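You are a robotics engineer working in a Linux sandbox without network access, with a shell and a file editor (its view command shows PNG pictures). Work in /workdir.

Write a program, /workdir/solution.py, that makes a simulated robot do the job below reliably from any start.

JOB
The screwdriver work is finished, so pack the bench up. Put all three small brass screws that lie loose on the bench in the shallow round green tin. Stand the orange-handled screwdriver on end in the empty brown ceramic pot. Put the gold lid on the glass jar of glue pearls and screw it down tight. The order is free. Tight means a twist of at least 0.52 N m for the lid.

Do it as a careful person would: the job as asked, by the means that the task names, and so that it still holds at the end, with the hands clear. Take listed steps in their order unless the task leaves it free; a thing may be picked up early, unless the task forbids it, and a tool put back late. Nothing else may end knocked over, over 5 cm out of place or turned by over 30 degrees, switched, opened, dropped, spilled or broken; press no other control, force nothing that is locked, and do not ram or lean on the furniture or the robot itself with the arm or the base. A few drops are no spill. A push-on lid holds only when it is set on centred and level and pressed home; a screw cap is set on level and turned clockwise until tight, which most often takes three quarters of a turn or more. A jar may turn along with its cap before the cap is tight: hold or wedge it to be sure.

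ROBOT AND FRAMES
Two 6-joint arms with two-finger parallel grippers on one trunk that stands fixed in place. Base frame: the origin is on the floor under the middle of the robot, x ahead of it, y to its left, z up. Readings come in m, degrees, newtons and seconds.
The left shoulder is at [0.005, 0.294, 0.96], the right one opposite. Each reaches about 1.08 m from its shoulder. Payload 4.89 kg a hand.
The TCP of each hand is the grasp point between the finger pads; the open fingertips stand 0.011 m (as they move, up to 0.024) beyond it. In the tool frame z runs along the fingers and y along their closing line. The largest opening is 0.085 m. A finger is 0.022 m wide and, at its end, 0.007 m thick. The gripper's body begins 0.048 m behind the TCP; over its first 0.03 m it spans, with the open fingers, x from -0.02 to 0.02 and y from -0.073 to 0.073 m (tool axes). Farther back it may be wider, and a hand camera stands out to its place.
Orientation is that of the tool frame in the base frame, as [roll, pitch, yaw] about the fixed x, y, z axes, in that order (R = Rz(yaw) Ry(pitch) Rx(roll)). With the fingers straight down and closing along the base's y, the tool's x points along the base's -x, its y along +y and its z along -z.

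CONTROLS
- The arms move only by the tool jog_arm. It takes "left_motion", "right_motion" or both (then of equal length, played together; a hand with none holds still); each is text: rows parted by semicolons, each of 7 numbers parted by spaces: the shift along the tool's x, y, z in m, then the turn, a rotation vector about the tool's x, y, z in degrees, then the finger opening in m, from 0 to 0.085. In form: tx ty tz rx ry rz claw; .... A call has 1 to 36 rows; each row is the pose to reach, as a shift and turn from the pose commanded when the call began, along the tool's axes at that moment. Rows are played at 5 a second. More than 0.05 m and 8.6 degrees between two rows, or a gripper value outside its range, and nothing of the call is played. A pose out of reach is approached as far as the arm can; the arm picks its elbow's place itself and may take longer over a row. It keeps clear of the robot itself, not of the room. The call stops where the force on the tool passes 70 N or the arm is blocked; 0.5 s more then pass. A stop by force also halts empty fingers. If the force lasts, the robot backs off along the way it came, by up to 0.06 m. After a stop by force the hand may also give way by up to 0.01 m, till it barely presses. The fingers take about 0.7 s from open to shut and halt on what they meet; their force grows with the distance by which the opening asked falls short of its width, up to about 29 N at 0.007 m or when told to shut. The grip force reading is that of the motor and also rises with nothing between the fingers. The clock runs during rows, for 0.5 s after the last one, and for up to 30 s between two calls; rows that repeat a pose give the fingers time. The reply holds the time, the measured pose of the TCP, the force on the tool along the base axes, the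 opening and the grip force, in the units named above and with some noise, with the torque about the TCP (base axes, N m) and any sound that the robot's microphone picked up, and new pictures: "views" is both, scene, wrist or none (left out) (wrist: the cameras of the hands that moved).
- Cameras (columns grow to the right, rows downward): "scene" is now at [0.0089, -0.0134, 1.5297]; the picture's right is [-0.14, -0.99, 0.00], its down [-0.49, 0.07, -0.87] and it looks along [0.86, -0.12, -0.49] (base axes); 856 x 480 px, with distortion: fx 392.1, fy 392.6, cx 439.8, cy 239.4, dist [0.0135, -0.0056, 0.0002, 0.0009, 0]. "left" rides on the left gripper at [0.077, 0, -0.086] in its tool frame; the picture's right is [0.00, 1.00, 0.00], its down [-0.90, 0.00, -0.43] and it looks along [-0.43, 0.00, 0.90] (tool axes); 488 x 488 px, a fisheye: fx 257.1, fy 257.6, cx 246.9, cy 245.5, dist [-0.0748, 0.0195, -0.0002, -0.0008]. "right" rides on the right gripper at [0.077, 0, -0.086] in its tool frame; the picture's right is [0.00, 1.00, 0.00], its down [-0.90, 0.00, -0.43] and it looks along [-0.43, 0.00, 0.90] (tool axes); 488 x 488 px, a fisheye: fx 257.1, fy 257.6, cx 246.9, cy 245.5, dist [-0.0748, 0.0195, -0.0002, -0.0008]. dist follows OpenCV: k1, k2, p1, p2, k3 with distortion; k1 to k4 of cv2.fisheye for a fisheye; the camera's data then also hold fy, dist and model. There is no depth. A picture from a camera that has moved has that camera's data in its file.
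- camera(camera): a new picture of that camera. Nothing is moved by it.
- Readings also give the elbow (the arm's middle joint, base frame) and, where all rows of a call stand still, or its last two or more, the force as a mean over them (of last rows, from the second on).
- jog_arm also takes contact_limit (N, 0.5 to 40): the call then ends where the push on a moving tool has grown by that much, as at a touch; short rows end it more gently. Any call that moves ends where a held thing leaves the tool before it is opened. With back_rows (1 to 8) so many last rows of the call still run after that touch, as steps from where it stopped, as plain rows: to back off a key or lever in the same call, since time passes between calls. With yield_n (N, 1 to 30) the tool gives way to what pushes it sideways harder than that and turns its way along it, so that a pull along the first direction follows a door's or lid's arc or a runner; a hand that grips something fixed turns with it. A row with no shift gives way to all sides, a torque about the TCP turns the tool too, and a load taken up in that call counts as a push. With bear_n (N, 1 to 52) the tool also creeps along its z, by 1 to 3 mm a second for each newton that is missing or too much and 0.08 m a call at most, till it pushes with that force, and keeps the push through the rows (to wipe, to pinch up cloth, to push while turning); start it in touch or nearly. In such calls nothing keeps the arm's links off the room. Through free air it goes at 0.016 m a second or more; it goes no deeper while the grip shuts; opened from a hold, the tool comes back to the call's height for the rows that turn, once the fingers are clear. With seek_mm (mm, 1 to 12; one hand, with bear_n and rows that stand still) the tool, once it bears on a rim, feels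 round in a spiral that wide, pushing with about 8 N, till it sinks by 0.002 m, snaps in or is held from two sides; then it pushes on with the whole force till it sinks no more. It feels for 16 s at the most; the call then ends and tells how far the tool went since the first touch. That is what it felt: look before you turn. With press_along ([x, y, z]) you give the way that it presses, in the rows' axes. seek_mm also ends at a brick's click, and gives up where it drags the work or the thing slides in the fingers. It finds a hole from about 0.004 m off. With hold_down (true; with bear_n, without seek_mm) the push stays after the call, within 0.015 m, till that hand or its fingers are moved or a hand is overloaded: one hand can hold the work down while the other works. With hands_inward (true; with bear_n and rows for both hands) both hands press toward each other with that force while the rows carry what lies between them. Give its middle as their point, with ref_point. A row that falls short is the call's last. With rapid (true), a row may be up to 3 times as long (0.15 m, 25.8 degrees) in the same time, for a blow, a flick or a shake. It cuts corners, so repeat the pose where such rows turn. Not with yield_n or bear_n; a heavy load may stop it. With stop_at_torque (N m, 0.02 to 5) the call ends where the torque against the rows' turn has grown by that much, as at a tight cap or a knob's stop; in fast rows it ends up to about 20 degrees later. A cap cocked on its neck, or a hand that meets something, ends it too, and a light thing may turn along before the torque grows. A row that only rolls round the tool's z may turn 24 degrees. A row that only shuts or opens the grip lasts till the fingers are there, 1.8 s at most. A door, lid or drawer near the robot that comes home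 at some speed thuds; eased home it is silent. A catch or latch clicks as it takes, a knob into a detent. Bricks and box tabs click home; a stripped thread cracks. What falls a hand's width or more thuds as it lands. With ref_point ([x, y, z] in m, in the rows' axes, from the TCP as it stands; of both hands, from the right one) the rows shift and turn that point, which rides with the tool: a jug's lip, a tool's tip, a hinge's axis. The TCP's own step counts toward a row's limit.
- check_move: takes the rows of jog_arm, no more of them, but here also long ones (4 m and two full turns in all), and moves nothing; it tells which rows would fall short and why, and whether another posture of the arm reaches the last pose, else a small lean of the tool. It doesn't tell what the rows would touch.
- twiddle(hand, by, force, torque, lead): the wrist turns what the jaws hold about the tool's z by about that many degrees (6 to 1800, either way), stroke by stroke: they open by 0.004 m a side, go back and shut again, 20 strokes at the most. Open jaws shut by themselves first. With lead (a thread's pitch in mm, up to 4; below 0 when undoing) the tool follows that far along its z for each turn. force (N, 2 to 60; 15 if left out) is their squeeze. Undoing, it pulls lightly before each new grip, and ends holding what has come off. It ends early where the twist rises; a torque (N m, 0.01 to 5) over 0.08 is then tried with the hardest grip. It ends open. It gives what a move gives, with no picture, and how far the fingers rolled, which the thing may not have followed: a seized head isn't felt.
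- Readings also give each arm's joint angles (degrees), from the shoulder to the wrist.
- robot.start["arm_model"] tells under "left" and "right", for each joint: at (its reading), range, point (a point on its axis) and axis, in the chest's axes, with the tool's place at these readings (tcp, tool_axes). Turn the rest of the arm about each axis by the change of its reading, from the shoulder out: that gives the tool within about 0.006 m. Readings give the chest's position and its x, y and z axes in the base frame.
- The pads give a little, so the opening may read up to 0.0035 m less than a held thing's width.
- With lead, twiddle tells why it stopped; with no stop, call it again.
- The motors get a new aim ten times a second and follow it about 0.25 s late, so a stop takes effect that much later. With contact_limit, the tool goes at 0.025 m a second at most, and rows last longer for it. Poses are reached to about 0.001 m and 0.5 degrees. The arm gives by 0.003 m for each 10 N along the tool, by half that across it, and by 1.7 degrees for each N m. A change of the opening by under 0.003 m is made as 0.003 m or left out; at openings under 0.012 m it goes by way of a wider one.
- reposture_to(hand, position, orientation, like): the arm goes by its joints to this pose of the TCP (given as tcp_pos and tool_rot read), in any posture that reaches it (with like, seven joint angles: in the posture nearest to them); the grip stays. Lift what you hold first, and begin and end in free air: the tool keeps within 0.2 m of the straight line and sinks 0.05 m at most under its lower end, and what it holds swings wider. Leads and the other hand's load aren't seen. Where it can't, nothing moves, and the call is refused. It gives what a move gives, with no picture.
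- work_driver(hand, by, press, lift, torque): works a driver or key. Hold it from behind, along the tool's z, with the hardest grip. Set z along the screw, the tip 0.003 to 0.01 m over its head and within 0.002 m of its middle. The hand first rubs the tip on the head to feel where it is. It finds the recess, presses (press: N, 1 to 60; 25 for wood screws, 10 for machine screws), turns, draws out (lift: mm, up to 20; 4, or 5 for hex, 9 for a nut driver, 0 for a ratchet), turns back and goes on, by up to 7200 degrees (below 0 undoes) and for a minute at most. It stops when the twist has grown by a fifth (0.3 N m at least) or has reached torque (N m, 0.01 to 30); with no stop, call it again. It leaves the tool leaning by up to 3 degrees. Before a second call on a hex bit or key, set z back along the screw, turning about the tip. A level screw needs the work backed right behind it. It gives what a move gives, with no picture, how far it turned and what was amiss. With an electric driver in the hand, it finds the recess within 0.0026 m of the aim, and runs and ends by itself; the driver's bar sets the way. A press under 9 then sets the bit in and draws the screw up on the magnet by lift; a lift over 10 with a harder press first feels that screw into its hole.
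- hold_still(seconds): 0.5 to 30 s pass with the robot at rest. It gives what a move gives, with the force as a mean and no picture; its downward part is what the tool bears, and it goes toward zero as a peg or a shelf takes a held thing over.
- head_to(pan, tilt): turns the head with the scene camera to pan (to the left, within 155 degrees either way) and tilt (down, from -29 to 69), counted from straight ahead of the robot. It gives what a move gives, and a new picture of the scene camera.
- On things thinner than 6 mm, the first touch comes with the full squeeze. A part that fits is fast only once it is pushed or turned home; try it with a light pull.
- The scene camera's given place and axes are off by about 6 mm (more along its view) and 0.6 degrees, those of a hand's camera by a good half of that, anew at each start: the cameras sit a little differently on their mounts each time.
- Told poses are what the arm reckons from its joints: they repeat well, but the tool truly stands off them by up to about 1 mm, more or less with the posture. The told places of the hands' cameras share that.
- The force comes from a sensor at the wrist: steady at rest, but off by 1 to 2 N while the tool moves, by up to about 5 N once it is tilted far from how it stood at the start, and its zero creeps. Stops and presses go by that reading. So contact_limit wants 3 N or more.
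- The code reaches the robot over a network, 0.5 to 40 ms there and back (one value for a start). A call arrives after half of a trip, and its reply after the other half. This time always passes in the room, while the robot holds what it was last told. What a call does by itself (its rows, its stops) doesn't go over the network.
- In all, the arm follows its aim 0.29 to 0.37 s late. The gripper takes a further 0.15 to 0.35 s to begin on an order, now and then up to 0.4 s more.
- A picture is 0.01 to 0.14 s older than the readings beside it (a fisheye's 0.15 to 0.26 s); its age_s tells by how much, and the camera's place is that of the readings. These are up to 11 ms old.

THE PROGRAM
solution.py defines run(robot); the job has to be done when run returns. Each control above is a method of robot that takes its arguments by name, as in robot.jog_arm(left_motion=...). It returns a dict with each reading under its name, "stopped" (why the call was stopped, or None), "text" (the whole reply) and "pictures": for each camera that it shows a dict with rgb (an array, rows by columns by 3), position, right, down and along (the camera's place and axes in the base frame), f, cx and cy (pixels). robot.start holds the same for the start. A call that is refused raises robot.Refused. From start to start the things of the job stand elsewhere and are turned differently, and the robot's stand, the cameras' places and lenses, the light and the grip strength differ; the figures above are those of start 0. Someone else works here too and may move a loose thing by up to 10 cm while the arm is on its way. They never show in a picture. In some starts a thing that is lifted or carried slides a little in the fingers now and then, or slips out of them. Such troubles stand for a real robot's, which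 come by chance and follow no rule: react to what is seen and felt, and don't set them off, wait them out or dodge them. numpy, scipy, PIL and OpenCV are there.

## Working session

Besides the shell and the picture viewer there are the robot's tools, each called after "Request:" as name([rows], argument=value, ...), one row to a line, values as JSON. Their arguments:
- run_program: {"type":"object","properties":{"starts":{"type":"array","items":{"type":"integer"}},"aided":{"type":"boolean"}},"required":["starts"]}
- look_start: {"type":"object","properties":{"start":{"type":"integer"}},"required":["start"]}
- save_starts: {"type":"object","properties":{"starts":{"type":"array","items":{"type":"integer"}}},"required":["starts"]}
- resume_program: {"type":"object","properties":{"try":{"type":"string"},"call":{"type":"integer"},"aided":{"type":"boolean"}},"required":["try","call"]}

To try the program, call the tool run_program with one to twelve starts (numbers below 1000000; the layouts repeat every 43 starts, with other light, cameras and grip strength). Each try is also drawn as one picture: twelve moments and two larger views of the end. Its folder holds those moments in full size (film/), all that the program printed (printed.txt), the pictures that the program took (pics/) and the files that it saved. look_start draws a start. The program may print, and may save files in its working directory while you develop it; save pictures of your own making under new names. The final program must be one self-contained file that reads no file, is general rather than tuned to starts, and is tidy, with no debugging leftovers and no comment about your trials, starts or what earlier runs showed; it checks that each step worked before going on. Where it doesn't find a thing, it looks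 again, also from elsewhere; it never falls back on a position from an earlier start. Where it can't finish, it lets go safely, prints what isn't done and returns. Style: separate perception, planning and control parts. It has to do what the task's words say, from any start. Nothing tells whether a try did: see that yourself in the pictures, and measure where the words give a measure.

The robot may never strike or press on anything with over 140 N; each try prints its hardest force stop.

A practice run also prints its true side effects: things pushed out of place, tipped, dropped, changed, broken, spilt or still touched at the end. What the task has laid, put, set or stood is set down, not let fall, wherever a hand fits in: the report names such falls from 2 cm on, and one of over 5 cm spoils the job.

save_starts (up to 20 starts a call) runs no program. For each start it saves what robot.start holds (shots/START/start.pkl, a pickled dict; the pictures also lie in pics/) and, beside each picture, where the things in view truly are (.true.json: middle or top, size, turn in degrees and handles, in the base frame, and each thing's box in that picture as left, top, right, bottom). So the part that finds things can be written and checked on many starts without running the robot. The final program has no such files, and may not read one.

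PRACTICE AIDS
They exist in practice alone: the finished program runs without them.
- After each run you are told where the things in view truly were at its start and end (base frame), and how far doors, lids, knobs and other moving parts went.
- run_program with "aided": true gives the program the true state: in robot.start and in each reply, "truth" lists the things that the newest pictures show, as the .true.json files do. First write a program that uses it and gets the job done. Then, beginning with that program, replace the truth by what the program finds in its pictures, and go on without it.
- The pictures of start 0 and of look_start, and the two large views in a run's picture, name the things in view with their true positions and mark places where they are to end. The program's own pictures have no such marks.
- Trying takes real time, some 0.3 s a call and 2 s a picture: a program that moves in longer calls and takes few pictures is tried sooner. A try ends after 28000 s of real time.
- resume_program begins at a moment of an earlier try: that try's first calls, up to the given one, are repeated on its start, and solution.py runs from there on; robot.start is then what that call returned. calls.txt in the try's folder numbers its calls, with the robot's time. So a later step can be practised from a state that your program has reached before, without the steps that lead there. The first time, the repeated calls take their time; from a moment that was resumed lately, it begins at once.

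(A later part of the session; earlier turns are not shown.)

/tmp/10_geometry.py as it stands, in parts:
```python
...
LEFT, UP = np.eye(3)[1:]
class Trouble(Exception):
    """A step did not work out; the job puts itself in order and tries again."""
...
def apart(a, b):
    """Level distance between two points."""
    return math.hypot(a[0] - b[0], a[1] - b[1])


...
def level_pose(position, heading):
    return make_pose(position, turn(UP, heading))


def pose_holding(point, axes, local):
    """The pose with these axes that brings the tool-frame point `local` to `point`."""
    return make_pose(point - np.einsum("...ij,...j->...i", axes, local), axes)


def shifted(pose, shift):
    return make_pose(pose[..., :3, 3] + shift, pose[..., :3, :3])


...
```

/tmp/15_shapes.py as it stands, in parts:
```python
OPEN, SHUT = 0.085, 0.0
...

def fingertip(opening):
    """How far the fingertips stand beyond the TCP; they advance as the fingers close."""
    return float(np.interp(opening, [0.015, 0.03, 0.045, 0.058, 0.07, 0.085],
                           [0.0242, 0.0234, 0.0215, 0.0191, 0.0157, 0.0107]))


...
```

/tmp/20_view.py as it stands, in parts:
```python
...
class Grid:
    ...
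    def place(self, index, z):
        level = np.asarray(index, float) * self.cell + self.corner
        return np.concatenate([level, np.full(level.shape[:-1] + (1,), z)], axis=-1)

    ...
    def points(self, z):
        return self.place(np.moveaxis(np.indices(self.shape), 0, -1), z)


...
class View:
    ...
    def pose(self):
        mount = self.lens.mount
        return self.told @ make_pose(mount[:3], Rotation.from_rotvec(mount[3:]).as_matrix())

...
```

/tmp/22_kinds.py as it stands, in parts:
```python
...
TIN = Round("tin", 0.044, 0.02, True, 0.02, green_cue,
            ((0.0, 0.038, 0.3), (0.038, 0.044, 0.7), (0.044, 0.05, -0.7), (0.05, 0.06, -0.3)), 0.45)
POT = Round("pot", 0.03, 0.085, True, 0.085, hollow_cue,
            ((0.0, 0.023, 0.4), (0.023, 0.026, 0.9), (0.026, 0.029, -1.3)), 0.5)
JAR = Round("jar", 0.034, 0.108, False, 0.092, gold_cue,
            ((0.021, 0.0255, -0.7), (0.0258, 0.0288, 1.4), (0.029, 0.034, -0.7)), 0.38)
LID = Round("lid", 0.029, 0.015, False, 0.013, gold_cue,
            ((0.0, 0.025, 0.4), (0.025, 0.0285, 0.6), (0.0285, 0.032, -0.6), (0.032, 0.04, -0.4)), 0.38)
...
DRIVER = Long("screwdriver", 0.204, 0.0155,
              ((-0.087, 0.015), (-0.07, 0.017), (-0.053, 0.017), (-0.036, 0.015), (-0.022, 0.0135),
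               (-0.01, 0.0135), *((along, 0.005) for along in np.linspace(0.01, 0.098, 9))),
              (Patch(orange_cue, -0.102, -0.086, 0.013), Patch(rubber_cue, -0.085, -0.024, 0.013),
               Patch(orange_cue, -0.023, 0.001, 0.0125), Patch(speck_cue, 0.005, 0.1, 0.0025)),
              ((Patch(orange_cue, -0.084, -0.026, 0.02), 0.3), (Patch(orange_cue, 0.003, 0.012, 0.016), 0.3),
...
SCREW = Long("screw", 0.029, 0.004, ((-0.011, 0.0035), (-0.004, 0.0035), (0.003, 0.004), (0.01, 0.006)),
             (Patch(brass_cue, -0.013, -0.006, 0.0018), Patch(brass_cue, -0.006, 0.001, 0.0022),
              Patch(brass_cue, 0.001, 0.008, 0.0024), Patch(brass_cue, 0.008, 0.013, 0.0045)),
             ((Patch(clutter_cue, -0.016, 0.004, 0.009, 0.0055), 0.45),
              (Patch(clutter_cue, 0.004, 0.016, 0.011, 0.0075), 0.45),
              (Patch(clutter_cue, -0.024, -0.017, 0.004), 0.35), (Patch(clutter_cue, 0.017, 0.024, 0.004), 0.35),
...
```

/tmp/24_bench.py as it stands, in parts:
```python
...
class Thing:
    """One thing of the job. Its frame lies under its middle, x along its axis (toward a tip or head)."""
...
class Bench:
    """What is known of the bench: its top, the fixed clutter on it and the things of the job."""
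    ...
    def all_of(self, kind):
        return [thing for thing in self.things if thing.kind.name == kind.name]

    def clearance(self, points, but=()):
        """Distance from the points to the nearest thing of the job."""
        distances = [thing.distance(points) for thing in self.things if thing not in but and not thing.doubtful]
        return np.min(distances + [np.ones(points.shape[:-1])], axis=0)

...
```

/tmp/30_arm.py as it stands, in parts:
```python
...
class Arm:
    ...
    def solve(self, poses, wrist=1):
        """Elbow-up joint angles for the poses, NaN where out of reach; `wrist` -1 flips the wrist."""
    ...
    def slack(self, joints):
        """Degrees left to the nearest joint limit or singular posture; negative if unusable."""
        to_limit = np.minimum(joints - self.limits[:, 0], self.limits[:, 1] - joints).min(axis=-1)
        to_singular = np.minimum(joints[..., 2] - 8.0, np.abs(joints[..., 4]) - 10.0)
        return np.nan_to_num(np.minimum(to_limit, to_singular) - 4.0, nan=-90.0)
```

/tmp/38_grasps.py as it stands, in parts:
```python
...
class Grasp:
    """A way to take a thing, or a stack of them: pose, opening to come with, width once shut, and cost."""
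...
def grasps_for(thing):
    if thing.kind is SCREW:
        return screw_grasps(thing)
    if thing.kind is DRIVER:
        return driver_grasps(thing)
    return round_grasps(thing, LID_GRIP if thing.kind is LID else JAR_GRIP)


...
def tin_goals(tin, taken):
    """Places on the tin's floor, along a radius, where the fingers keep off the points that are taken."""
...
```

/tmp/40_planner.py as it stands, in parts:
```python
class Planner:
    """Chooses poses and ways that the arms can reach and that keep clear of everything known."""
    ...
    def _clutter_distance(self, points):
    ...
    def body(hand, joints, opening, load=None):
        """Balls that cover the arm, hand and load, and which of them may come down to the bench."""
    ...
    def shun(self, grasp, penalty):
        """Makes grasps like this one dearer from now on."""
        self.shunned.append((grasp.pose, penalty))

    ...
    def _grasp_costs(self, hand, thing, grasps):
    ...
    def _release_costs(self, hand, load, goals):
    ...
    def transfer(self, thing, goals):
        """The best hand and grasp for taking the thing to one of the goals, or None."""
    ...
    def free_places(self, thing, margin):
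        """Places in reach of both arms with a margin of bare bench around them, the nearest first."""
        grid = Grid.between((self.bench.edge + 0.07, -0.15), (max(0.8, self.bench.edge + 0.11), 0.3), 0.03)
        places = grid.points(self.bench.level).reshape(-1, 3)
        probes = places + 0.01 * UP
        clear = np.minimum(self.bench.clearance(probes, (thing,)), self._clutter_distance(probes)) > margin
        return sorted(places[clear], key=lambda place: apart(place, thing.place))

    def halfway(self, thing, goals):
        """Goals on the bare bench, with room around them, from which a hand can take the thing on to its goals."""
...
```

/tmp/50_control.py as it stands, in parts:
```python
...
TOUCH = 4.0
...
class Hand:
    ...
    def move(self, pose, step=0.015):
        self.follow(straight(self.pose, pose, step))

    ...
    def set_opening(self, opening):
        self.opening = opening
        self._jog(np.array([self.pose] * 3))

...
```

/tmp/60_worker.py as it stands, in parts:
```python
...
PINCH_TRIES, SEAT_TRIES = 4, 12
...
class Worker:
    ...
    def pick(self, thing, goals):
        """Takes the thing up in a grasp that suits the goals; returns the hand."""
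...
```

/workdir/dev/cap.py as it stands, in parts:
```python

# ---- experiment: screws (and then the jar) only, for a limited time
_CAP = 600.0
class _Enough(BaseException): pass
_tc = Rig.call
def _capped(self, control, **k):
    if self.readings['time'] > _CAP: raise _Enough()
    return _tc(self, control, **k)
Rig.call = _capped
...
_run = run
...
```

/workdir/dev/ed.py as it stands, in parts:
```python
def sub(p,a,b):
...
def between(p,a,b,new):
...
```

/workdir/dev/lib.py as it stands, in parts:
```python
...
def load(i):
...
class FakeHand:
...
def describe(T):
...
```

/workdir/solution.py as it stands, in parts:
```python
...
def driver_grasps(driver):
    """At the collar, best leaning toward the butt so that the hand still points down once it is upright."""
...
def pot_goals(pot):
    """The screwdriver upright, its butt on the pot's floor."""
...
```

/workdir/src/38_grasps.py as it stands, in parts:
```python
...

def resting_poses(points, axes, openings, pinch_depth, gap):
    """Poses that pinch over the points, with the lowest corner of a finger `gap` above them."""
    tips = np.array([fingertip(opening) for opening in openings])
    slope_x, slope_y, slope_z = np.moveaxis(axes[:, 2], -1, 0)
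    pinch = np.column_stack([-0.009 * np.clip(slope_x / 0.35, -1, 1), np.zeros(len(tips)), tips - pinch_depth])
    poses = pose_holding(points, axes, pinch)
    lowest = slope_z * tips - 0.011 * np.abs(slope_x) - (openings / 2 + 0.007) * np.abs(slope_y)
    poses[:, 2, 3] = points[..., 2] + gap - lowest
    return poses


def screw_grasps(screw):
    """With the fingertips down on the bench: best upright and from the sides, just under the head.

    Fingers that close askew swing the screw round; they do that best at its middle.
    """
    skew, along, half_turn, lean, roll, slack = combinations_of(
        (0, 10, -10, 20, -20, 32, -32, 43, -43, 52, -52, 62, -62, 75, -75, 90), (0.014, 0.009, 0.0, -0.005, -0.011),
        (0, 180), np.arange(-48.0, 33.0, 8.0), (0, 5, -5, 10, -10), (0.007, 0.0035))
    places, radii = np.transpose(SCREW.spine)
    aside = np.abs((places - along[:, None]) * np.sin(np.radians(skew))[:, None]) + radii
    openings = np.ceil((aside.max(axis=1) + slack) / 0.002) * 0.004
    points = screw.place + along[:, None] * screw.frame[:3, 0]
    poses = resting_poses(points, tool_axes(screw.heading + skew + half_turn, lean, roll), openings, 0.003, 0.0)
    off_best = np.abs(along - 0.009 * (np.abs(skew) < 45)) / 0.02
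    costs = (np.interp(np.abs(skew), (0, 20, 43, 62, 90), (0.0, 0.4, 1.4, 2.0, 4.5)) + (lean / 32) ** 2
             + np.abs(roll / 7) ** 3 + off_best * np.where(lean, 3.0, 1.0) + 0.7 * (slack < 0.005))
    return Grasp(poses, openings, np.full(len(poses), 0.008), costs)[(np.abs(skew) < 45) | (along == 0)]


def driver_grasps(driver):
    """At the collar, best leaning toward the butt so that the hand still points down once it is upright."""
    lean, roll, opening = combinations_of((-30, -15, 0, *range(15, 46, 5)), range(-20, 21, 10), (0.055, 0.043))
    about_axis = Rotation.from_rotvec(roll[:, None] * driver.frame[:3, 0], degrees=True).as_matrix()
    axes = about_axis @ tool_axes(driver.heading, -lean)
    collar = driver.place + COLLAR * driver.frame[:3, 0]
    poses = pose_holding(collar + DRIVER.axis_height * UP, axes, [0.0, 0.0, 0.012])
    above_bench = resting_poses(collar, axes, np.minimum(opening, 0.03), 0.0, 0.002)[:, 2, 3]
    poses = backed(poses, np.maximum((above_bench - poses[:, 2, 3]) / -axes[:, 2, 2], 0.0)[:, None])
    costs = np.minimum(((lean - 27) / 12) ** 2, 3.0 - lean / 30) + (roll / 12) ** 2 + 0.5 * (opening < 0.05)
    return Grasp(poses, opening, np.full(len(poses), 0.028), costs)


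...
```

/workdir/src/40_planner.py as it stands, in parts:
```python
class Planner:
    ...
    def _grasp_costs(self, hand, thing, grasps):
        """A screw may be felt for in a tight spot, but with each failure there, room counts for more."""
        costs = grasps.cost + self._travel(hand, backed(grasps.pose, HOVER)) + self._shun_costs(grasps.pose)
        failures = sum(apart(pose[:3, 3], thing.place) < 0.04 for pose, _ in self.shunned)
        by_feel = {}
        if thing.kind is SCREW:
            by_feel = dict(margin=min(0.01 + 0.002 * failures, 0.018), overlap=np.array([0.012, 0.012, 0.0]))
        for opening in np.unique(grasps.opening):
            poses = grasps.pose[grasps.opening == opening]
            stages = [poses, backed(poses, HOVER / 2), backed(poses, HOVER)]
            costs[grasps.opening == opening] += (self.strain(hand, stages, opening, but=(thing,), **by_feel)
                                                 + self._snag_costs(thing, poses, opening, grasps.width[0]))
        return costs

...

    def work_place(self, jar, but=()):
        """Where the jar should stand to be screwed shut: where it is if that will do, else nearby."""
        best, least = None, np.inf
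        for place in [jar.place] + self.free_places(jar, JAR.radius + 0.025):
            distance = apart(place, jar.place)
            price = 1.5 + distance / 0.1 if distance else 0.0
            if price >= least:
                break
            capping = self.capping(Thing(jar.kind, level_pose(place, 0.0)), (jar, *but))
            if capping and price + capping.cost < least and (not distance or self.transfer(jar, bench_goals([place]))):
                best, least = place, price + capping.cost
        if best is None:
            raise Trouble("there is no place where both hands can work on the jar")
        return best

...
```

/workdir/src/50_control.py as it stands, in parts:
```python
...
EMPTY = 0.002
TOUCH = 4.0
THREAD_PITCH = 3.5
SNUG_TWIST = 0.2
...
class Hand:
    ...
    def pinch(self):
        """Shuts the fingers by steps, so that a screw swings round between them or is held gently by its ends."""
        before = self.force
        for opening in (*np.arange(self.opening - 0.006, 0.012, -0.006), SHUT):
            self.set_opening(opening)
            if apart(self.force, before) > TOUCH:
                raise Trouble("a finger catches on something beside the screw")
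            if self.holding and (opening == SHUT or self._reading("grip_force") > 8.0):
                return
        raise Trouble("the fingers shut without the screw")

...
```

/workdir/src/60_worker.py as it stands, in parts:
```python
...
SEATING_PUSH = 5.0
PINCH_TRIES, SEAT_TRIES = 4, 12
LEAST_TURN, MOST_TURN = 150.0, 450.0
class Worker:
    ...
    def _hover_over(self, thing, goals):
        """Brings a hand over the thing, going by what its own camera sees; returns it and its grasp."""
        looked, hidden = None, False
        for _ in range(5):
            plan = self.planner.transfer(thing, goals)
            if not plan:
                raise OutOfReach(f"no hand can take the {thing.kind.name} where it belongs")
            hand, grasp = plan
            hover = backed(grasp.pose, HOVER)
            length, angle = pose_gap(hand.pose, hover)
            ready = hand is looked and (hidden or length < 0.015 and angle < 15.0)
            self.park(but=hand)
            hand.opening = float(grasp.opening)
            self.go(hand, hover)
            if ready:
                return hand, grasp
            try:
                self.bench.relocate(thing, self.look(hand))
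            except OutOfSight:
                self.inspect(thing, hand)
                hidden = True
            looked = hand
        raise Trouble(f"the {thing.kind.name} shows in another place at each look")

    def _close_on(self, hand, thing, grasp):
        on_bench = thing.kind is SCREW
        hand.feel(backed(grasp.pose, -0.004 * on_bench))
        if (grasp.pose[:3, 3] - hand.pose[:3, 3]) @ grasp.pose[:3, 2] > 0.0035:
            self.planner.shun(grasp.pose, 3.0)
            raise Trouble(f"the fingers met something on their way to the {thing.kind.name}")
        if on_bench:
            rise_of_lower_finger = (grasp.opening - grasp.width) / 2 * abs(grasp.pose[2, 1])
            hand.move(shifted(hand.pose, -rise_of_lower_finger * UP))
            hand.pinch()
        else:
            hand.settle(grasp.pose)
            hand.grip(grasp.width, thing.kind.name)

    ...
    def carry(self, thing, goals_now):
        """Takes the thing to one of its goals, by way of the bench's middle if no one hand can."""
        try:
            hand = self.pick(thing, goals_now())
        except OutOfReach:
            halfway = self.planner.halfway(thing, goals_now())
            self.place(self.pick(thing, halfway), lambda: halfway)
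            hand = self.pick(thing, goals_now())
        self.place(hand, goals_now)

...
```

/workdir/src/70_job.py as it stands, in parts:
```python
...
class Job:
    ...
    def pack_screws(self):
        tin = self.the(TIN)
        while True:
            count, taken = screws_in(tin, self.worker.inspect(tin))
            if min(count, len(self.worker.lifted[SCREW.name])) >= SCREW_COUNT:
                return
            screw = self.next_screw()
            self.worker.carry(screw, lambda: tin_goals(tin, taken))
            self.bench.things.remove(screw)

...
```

```bash
cd /workdir && cp -r src /tmp/src_039 && cat dev/ed.py && cat > /tmp/e40.py <<'EOF'
exec(open('/workdir/dev/ed.py').read())
sub('38_grasps','''def resting_poses(points, axes, openings, pinch_depth, gap):
    """Poses that pinch over the points, with the lowest corner of a finger `gap` above them."""
    tips = np.array([fingertip(opening) for opening in openings])
    slope_x, slope_y, slope_z = np.moveaxis(axes[:, 2], -1, 0)
    pinch = np.column_stack([-0.009 * np.clip(slope_x / 0.35, -1, 1), np.zeros(len(tips)), tips - pinch_depth])
    poses = pose_holding(points, axes, pinch)
    lowest = slope_z * tips - 0.011 * np.abs(slope_x) - (openings / 2 + 0.007) * np.abs(slope_y)
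    poses[:, 2, 3] = points[..., 2] + gap - lowest
    return poses
''','''def finger_depth(axes, opening):
    """How far the lowest corner of a finger lies under the TCP."""
    slope_x, slope_y, slope_z = np.moveaxis(axes[..., 2, :], -1, 0)
    return 0.011 * np.abs(slope_x) + (opening / 2 + 0.007) * np.abs(slope_y) - slope_z * fingertip(opening)


def resting_poses(points, axes, openings):
    """Poses in which the open fingers rest on the bench and, as they shut, pinch over the points."""
    low_corner = -0.009 * np.clip(axes[:, 2, 0] / 0.35, -1, 1)
    poses = pose_holding(points, axes, np.outer(low_corner, [1.0, 0.0, 0.0]) + [0.0, 0.0, fingertip(SHUT) - 0.003])
    poses[:, 2, 3] = points[:, 2] + finger_depth(axes, openings)
    return poses
''')
sub('38_grasps','''    Fingers that close askew swing the screw round; they do that best at its middle.
''','''    Fingers that close askew swing the screw round; they do that best at its middle. In a rolled hand
    the upper finger may pass over it.
''')
sub('38_grasps','''    aside = np.abs((places - along[:, None]) * np.sin(np.radians(skew))[:, None]) + radii
    openings = np.ceil((aside.max(axis=1) + slack) / 0.002) * 0.004
''','''    aside = np.max(np.abs((places - along[:, None]) * np.sin(np.radians(skew))[:, None]) + radii, axis=1)
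    openings = np.ceil((aside + slack) / 0.002) * 0.004
    upper_finger = (2 * aside + 0.007) * np.sin(np.radians(np.abs(roll)))
''')
sub('38_grasps','''lean, roll), openings, 0.003, 0.0)''','''lean, roll), openings)''')
sub('38_grasps','''             + np.abs(roll / 7) ** 3 + off_best * np.where(lean, 3.0, 1.0) + 0.7 * (slack < 0.005))
    return Grasp(poses, openings, np.full(len(poses), 0.008), costs)''','''             + np.abs(roll / 7) ** 3 + (np.maximum(upper_finger - 0.0035, 0.0) / 0.001) ** 2
             + off_best * np.where(lean, 3.0, 1.0) + 0.7 * (slack < 0.005))
    return Grasp(poses, openings, np.full(len(poses), SCREW_HOLD), costs)''')
sub('38_grasps','''    above_bench = resting_poses(collar, axes, np.minimum(opening, 0.03), 0.0, 0.002)[:, 2, 3]
''','''    above_bench = collar[2] + finger_depth(axes, 0.03) + 0.002
''')
sub('15_shapes' if 'def fingertip' in open('/workdir/src/15_shapes.py').read() else '30_arm','''    return float(np.interp(opening, [0.015, 0.03, 0.045, 0.058, 0.07, 0.085],
                           [0.0242, 0.0234, 0.0215, 0.0191, 0.0157, 0.0107]))''','''    return np.interp(opening, [0.015, 0.03, 0.045, 0.058, 0.07, 0.085],
                     [0.0242, 0.0234, 0.0215, 0.0191, 0.0157, 0.0107])''')
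sub('50_control','''        """Shuts the fingers by steps, so that a screw swings round between them or is held gently by its ends."""
        before = self.force
        for opening in (*np.arange(self.opening - 0.006, 0.012, -0.006), SHUT):
            self.set_opening(opening)
            if apart(self.force, before) > TOUCH:
''','''        """Shuts the fingers by steps, while their tips brush the bench.

        That way a screw swings round between them, or is held gently by its ends.
        """
        before, axes = self.force, self.pose[:3, :3]
        for opening in (*np.arange(self.opening - 0.006, 0.012, -0.006), SHUT):
            rise = finger_depth(axes, max(opening, SCREW_HOLD)) - finger_depth(axes, self.opening)
            self.move(shifted(self.pose, rise * UP))
            self.set_opening(opening)
            if apart(self.force, before) > SNAG:
''')
sub('50_control','''TOUCH = 4.0
''','''TOUCH, SNAG = 4.0, 6.5
''')
sub('60_worker','''        looked, hidden = None, False
''','''        looked, hidden = [], False
''')
sub('60_worker','''            ready = hand is looked and (hidden or length < 0.015 and angle < 15.0)
''','''            ready = hand in looked and (hidden or looked.count(hand) > 1 or length < 0.015 and angle < 15.0)
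''')
sub('60_worker','''            looked = hand
        raise Trouble(f"the {thing.kind.name} shows in another place at each look")
''','''            looked.append(hand)
''')
sub('60_worker','''        for _ in range(5):
            plan = self.planner.transfer''','''        while True:
            plan = self.planner.transfer''')
sub('60_worker','''            self.planner.shun(grasp.pose, 3.0)
            raise Trouble(f"the fingers met something on their way to the {thing.kind.name}")
        if on_bench:
            rise_of_lower_finger = (grasp.opening - grasp.width) / 2 * abs(grasp.pose[2, 1])
            hand.move(shifted(hand.pose, -rise_of_lower_finger * UP))
            hand.pinch()
''','''            self.planner.shun(grasp.pose, 7.0)
            raise Trouble(f"the fingers met something on their way to the {thing.kind.name}")
        if on_bench:
            hand.pinch()
            askew = abs(grasp.pose[:3, 1] @ thing.frame[:3, 0]) > 0.5
            if askew and hand.width < SCREW_HOLD:
                raise Trouble("the screw has swung round, but is barely held")
''')
sub('60_worker','PINCH_TRIES, SEAT_TRIES = 4, 12','PINCH_TRIES, SEAT_TRIES = 6, 12')
sub('60_worker','''        """Takes the thing to one of its goals, by way of the bench's middle if no one hand can."""
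        try:
            hand = self.pick(thing, goals_now())
        except OutOfReach:
''','''        """Takes the thing to one of its goals, by way of the bench's middle if no one hand does it well."""
        hand = None
        if not self.planner.two_steps_are_easier(thing, goals_now()):
            with contextlib.suppress(OutOfReach):
                hand = self.pick(thing, goals_now())
        if not hand:
''')
sub('40_planner','''    def work_place(self''','''    def two_steps_are_easier(self, thing, goals):
        """Whether this is a screw in an awkward spot that is better set down halfway to its goals."""
        direct = thing.kind is SCREW and self.transfer(thing, goals)
        if not direct or direct[1].cost < AWKWARD or not self.free_places(thing, 0.04):
            return False
        indirect = self.transfer(thing, self.halfway(thing, goals))
        return bool(indirect) and indirect[1].cost < direct[1].cost

    def work_place(self''')
EOF
python3 /tmp/e40.py; grep -n "PLINTH\|JOINT_STEPS\|^HOVER\|CARRY_HEIGHT =" src/*.py | head; sed -n 1,30p src/30_arm.py
```

```text
def sub(p,a,b):
    p='/workdir/src/'+p+('' if p.endswith('.py') else '.py'); s=open(p).read(); assert s.count(a)==1,(p,a,s.count(a)); open(p,'w').write(s.replace(a,b))
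def between(p,a,b,new):
    p='/workdir/src/'+p+('' if p.endswith('.py') else '.py'); s=open(p).read(); i=s.index(a); j=s.index(b,i); open(p,'w').write(s[:i]+new+s[j:])
src/30_arm.py:9:JOINT_STEPS = np.array([1.0, 1.0, 2.0, 2.5, 2.5, 4.5])
src/30_arm.py:12:PLINTH = 0.006  # tall clutter may stand on a base too low to see, this high and this much wider
src/30_arm.py:13:HOVER = 0.06
src/30_arm.py:16:CARRY_HEIGHT = 0.017
src/40_planner.py:17:            plinths = PLINTH * ndimage.binary_dilation(self.relief > 0.02, iterations=round(PLINTH / Bench.AREA.cell))
src/40_planner.py:341:                legs = [np.linspace(a, b, 2 + int(np.max(np.abs(b - a) / JOINT_STEPS)))[1:]

# ======================================================================================
# Planning
# ======================================================================================

TURNING_JOINTS = [0, 1, 3, 4, 5, 6]
PARKED = np.array([-48.0, -12.0, 84.0, 72.0, 90.0, -48.0])
SIDEWAYS = np.array([-20.0, -20.0, 100.0, -20.0, -90.0, 0.0])
JOINT_STEPS = np.array([1.0, 1.0, 2.0, 2.5, 2.5, 4.5])
FOREARM = slice(8, 12)
TRUNK_FRONT = 0.12
PLINTH = 0.006  # tall clutter may stand on a base too low to see, this high and this much wider
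HOVER = 0.06
HOLD_HOVER = 0.09
TRAVEL_HEIGHT = 0.17
CARRY_HEIGHT = 0.017
COLLAR = -0.007
LID_GRIP = 0.0215
LID_SEAT = 0.0995
JAR_GRIP = 0.085
JAR_HOLD = 0.05
REGRIP_OPENING = 0.07


class Arm:
    """Closed-form kinematics of one six-joint arm, for batches of postures or poses."""

    def __init__(self, start, side):
        model, chest = start["arm_model"][side], np.array(start["chest position"])
        point = np.array(model["point"])[TURNING_JOINTS] + chest
```

```bash
cd /workdir && cat > /tmp/e41.py <<'EOF'
exec(open('/workdir/dev/ed.py').read())
sub('30_arm','''COLLAR = -0.007
''','''SCREW_HOLD = 0.008
COLLAR = -0.007
''')
sub('30_arm','''REGRIP_OPENING = 0.07
''','''REGRIP_OPENING = 0.07
AWKWARD = 3.0  # the cost from which a grasp is a poor one
''')
EOF
python3 /tmp/e41.py; cat > /tmp/s0.py <<'EOF'
exec(open('/workdir/dev/lib.py').read())
import re
KN={k.name:k for k in (TIN,POT,JAR,LID,DRIVER,SCREW)}
def traced(run):
    d=pickle.load(open(f'/workdir/runs/{run}/log.pkl','rb')); B=Bench(); B.level,B.edge,B.relief=d['level'],d['edge'],d['relief']
    L=open(f'/workdir/runs/{run}/trace.txt').read().split('\n'); i=[n for n,l in enumerate(L) if l.startswith('  -> level')][0]+1
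    while (m:=re.match(r'     (\w+) \((\S+) (\S+) h(\S+)\) fit (\S+)',L[i])):
        B.things.append(Thing(KN[m[1]],level_pose([float(m[2]),float(m[3]),B.level],float(m[4])),float(m[5]))); i+=1
    H=[FakeHand('left'),FakeHand('right')]
    return B,H,Planner(B,H)
def told(plan,thing):
    if not plan: return 'none'
    h,g=plan; skew=np.degrees(np.arcsin(abs(g.pose[:3,1]@thing.frame[:3,0])))
    return '%s %s skew %d o%.3f (%.4f %.4f) cost %.1f'%(h.side,describe(g.pose),skew,g.opening,*g.pose[:2,3],g.cost)
EOF
cat > /tmp/s1.py <<'EOF'
exec(open('/tmp/s0.py').read())
for run in sys.argv[1:]:
    B,H,P=traced(run); tin=B.all_of(TIN)[0]; G=tin_goals(tin,np.zeros((0,3)))
    for s in B.all_of(SCREW):
        if s.doubtful: continue
        t=time.process_time(); d=P.transfer(s,G); t1=time.process_time()-t
        if d and d[1].cost<2: continue
        print(run,s.place[:2].round(3),round(s.heading),told(d,s),'%.0fs'%t1,flush=True)
        t=time.process_time(); hw=P.halfway(s,G); i=P.transfer(s,hw); print('     two steps:',told(i,s),'best spot cost %.1f'%hw.costs.min(),'%.0fs'%(time.process_time()-t),flush=True)
EOF
export OMP_NUM_THREADS=1; (timeout 550 python3 /tmp/s1.py 039_start34 039_start77 039_start120 039_start163 039_start37 039_start68 > /tmp/o1.txt 2>&1 & timeout 550 python3 /tmp/s1.py 039_start38 039_start81 039_start124 039_start167 039_start80 039_start87 > /tmp/o2.txt 2>&1; wait); cat /tmp/o1.txt /tmp/o2.txt
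```

```text
039_start34 [ 0.814 -0.022] 92 right h102 l-8 r-5 skew 10 o0.028 (0.8115 -0.0140) cost 3.5 4s
     two steps: right h102 l-16 r-5 skew 11 o0.028 (0.8116 -0.0144) cost 5.4 best spot cost 1.6 48s
039_start77 [ 0.814 -0.022] 90 right h90 l8 r-5 skew 0 o0.028 (0.8127 -0.0124) cost 4.4 7s
     two steps: right h90 l8 r-5 skew 0 o0.028 (0.8127 -0.0124) cost 6.5 best spot cost 1.5 48s
039_start120 [ 0.815 -0.023] 92 right h92 l-8 r-5 skew 0 o0.020 (0.8129 -0.0147) cost 5.1 7s
     two steps: right h92 l-8 r-5 skew 0 o0.020 (0.8129 -0.0147) cost 7.2 best spot cost 1.6 44s
039_start163 [ 0.814 -0.022] 92 right h102 l-8 r-5 skew 10 o0.028 (0.8125 -0.0135) cost 3.6 4s
     two steps: right h102 l-8 r-5 skew 10 o0.028 (0.8125 -0.0135) cost 5.7 best spot cost 1.5 46s
039_start37 [0.78  0.116] -139 right h84 l0 r-5 skew 42 o0.056 (0.7681 0.1075) cost 4.1 8s
     two steps: left h-95 l24 r5 skew 44 o0.052 (0.7719 0.1112) cost 3.7 best spot cost 0.9 23s
039_start38 [ 1.038 -0.117] -113 right h-156 l-32 r0 skew 43 o0.040 (1.0352 -0.1185) cost 8.6 5s
     two steps: right h-156 l-32 r5 skew 45 o0.040 (1.0345 -0.1168) cost 10.8 best spot cost 2.1 27s
039_start81 [ 1.039 -0.114] -114 right h23 l32 r5 skew 40 o0.052 (1.0328 -0.1253) cost 6.5 4s
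     two steps: right h23 l32 r5 skew 40 o0.052 (1.0328 -0.1253) cost 8.6 best spot cost 2.1 25s
039_start124 [ 1.039 -0.114] -109 right h176 l-40 r5 skew 77 o0.048 (1.0325 -0.1112) cost 7.7 5s
     two steps: right h176 l-40 r5 skew 77 o0.048 (1.0325 -0.1112) cost 9.7 best spot cost 2.0 26s
039_start167 [ 1.04  -0.114] -111 right h-154 l-32 r5 skew 45 o0.044 (1.0328 -0.1228) cost 6.4 4s
     two steps: right h-154 l-32 r5 skew 45 o0.044 (1.0328 -0.1228) cost 8.6 best spot cost 2.1 26s
039_start80 [0.781 0.114] -139 right h84 l0 r-5 skew 42 o0.052 (0.7724 0.1083) cost 3.6 6s
     two steps: left h-95 l24 r5 skew 44 o0.052 (0.7724 0.1087) cost 3.8 best spot cost 0.9 23s
```

```bash
cd /workdir && cat > /tmp/s2.py <<'EOF'
exec(open('/tmp/s0.py').read())
run=sys.argv[1]
B,H,P=traced(run); tin=B.all_of(TIN)[0]; G=tin_goals(tin,np.zeros((0,3)))
print([(t.kind.name,t.place[:2].round(3).tolist(),round(t.heading)) for t in B.things])
s=min(B.all_of(SCREW),key=lambda t:apart(t.place,[float(sys.argv[2]),float(sys.argv[3]),0]))
g=grasps_for(s); g=g[g.cost<5.5]; skew=np.degrees(np.arcsin(np.abs(g.pose[:,:3,1]@s.frame[:3,0])))
for h in H:
    c=np.concatenate([P._grasp_costs(h,s,g[i:i+500]) for i in range(0,len(g.cost),500)])
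    for lo,hi in ((0,5),(5,15),(15,25),(25,38),(38,48),(48,70),(70,91)):
        m=np.where((skew>=lo)&(skew<hi))[0]
        if not len(m): continue
        k=m[np.argmin(c[m])]
        if not np.isfinite(c[k]): continue
        j=h.arm.solve(g.pose[k])[None]; C,r,mt=P.body(h,j,g.opening[k])
        print(h.side,describe(g.pose[k]),'skew %d o%.3f own %.1f total %.1f'%(skew[k],g.opening[k],g.cost[k],c[k]),'slack %.0f clutter %.0f things %.0f'%(h.arm.slack(j)[0],(P._clutter_distance(C)[0]-r).min()*1e3,(B.clearance(C,(s,))[0]-r).min()*1e3),'release %.1f'%P._release_costs(h,g[k].load(s),G)[1].min())
EOF
export OMP_NUM_THREADS=1; (timeout 550 python3 /tmp/s2.py 039_start80 0.78 0.116 > /tmp/o1.txt 2>&1 & timeout 550 python3 /tmp/s2.py 039_start124 1.04 -0.114 > /tmp/o2.txt 2>&1; wait); cat /tmp/o1.txt /tmp/o2.txt
```

```text
[('tin', [0.836, -0.325], 0), ('pot', [0.788, 0.053], 0), ('jar', [0.773, 0.383], 0), ('lid', [0.771, 0.3], 0), ('screwdriver', [0.674, 0.136], -113), ('screw', [0.664, -0.136], 85), ('screw', [0.68, -0.077], -2), ('screw', [0.781, 0.114], -139), ('screw', [0.868, -0.678], 169)]
left h-139 l24 r5 skew 2 o0.028 own 2.3 total 3.4 slack 37 clutter 31 things 4 release inf
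left h-129 l0 r0 skew 9 o0.036 own 1.2 total 2.0 slack 45 clutter 59 things 5 release inf
left h-119 l0 r0 skew 19 o0.044 own 1.4 total 1.6 slack 45 clutter 53 things 11 release inf
left h-107 l0 r0 skew 31 o0.044 own 1.6 total 2.0 slack 46 clutter 56 things 7 release inf
left h-96 l8 r0 skew 42 o0.052 own 1.5 total 1.7 slack 50 clutter 62 things 9 release inf
left h-86 l8 r0 skew 51 o0.044 own 1.7 total 2.0 slack 51 clutter 60 things 14 release inf
left h-63 l8 r0 skew 74 o0.048 own 3.2 total 3.5 slack 54 clutter 64 things 14 release inf
right h41 l8 r-5 skew 0 o0.028 own 3.4 total 13.3 slack 13 clutter 72 things -7 release 0.0
right h51 l8 r-5 skew 9 o0.036 own 3.6 total 6.9 slack 15 clutter 66 things -2 release 0.0
right h61 l8 r-5 skew 19 o0.044 own 3.8 total 5.0 slack 17 clutter 61 things 5 release 0.0
right h73 l8 r-5 skew 31 o0.044 own 3.4 total 4.6 slack 20 clutter 63 things 4 release 0.0
right h84 l0 r-5 skew 42 o0.052 own 1.8 total 3.6 slack 14 clutter 68 things 4 release 0.0
right h93 l8 r-5 skew 51 o0.044 own 2.1 total 5.1 slack 21 clutter 65 things -2 release 0.3
right h131 l-8 r-5 skew 84 o0.048 own 4.9 total 6.2 slack 14 clutter 74 things 5 release 0.3
/tmp/s2.py:6: RuntimeWarning: invalid value encountered in arcsin
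  g=grasps_for(s); g=g[g.cost<5.5]; skew=np.degrees(np.arcsin(np.abs(g.pose[:,:3,1]@s.frame[:3,0])))
[('tin', [0.699, -0.422], 0), ('pot', [0.823, -0.052], 0), ('jar', [0.822, 0.106], 0), ('lid', [0.769, 0.249], 0), ('screwdriver', [0.718, -0.148], 104), ('screw', [0.755, 0.026], 144), ('screw', [0.836, -0.18], 93), ('screw', [1.039, -0.114], -109), ('screw', [0.916, -0.596], -85)]
right h-108 l-48 r5 skew 3 o0.020 own 3.3 total 32.7 slack 3 clutter -12 things 72 release 0.0
right h-119 l-40 r5 skew 13 o0.024 own 4.2 total 12.4 slack 1 clutter -6 things 84 release 0.0
right h-129 l-40 r0 skew 20 o0.028 own 4.0 total 9.4 slack 4 clutter -4 things 87 release 0.0
right h-141 l-40 r-5 skew 28 o0.032 own 4.9 total 9.3 slack 9 clutter -3 things 92 release 0.0
right h-152 l-32 r5 skew 45 o0.040 own 4.1 total 7.8 slack 1 clutter 0 things 62 release 0.0
right h-161 l-40 r-5 skew 48 o0.036 own 4.3 total 8.0 slack 1 clutter 0 things 67 release 0.0
right h176 l-40 r5 skew 77 o0.048 own 5.1 total 7.5 slack 5 clutter 1 things 3 release 0.3
```

```bash
cd /workdir && cat > /tmp/e42.py <<'EOF'
exec(open('/workdir/dev/ed.py').read())
sub('30_arm','''AWKWARD = 3.0  # the cost from which a grasp is a poor one
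''','')
between('40_planner','    def two_steps_are_easier','    def work_place','')
sub('60_worker','''        """Takes the thing to one of its goals, by way of the bench's middle if no one hand does it well."""
        hand = None
        if not self.planner.two_steps_are_easier(thing, goals_now()):
            with contextlib.suppress(OutOfReach):
                hand = self.pick(thing, goals_now())
        if not hand:
''','''        """Takes the thing to one of its goals, by way of the bench's middle if no one hand can."""
        try:
            hand = self.pick(thing, goals_now())
        except OutOfReach:
''')
sub('40_planner','''        """A screw may be felt for in a tight spot, but with each failure there, room counts for more."""
''','''        """What each grasp costs this hand. A screw may be felt for in a tight spot; failures make room dearer."""
''')
EOF
python3 /tmp/e42.py; diff /tmp/src_039/60_worker.py src/60_worker.py; sed -i 's/^_CAP = 600.0/_CAP = 540.0/; s/^Job.stand_driver = .*/Job.stand_driver = lambda self: None\nJob.seal_jar = lambda self: None/' dev/cap.py; ./build.sh dev && cat dev/cap.py >> solution.py && awk 'length>120' src/*.py; cat > /tmp/s3.py <<'EOF'
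exec(open('/tmp/s0.py').read())
B,H,P=traced('039_start80'); d=B.all_of(DRIVER)[0]; pot=B.all_of(POT)[0]
g=driver_grasps(d); print(g.pose[:,2,3].round(4)[:20], told(P.transfer(d,pot_goals(pot)),d))
EOF
python3 /tmp/s3.py; mv src /tmp/src_new; cp -r /tmp/src_039 src; python3 /tmp/s3.py; rm -r src; mv /tmp/src_new src
```

```text
12c12
< PINCH_TRIES, SEAT_TRIES = 4, 12
---
> PINCH_TRIES, SEAT_TRIES = 6, 12
83,84c83,84
<         looked, hidden = None, False
<         for _ in range(5):
---
>         looked, hidden = [], False
>         while True:
91c91
<             ready = hand is looked and (hidden or length < 0.015 and angle < 15.0)
---
>             ready = hand in looked and (hidden or looked.count(hand) > 1 or length < 0.015 and angle < 15.0)
102,103c102
<             looked = hand
<         raise Trouble(f"the {thing.kind.name} shows in another place at each look")
---
>             looked.append(hand)
109c108
<             self.planner.shun(grasp.pose, 3.0)
---
>             self.planner.shun(grasp.pose, 7.0)
112,113d110
<             rise_of_lower_finger = (grasp.opening - grasp.width) / 2 * abs(grasp.pose[2, 1])
<             hand.move(shifted(hand.pose, -rise_of_lower_finger * UP))
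114a112,114
>             askew = abs(grasp.pose[:3, 1] @ thing.frame[:3, 0]) > 0.5
>             if askew and hand.width < SCREW_HOLD:
>                 raise Trouble("the screw has swung round, but is barely held")
2197 solution.py
[0.9687 0.9687 0.9662 0.9662 0.9627 0.9627 0.9662 0.9662 0.9687 0.9687
 0.9684 0.9684 0.9658 0.9658 0.9624 0.9624 0.9658 0.9658 0.9684 0.9684] left h-113 l-25 r0 skew 0 o0.055 (0.6745 0.1366) cost 0.3
[0.9687 0.9687 0.9662 0.9662 0.9627 0.9627 0.9662 0.9662 0.9687 0.9687
 0.9684 0.9684 0.9658 0.9658 0.9624 0.9624 0.9658 0.9658 0.9684 0.9684] left h-113 l-25 r0 skew 0 o0.055 (0.6745 0.1366) cost 0.3
```

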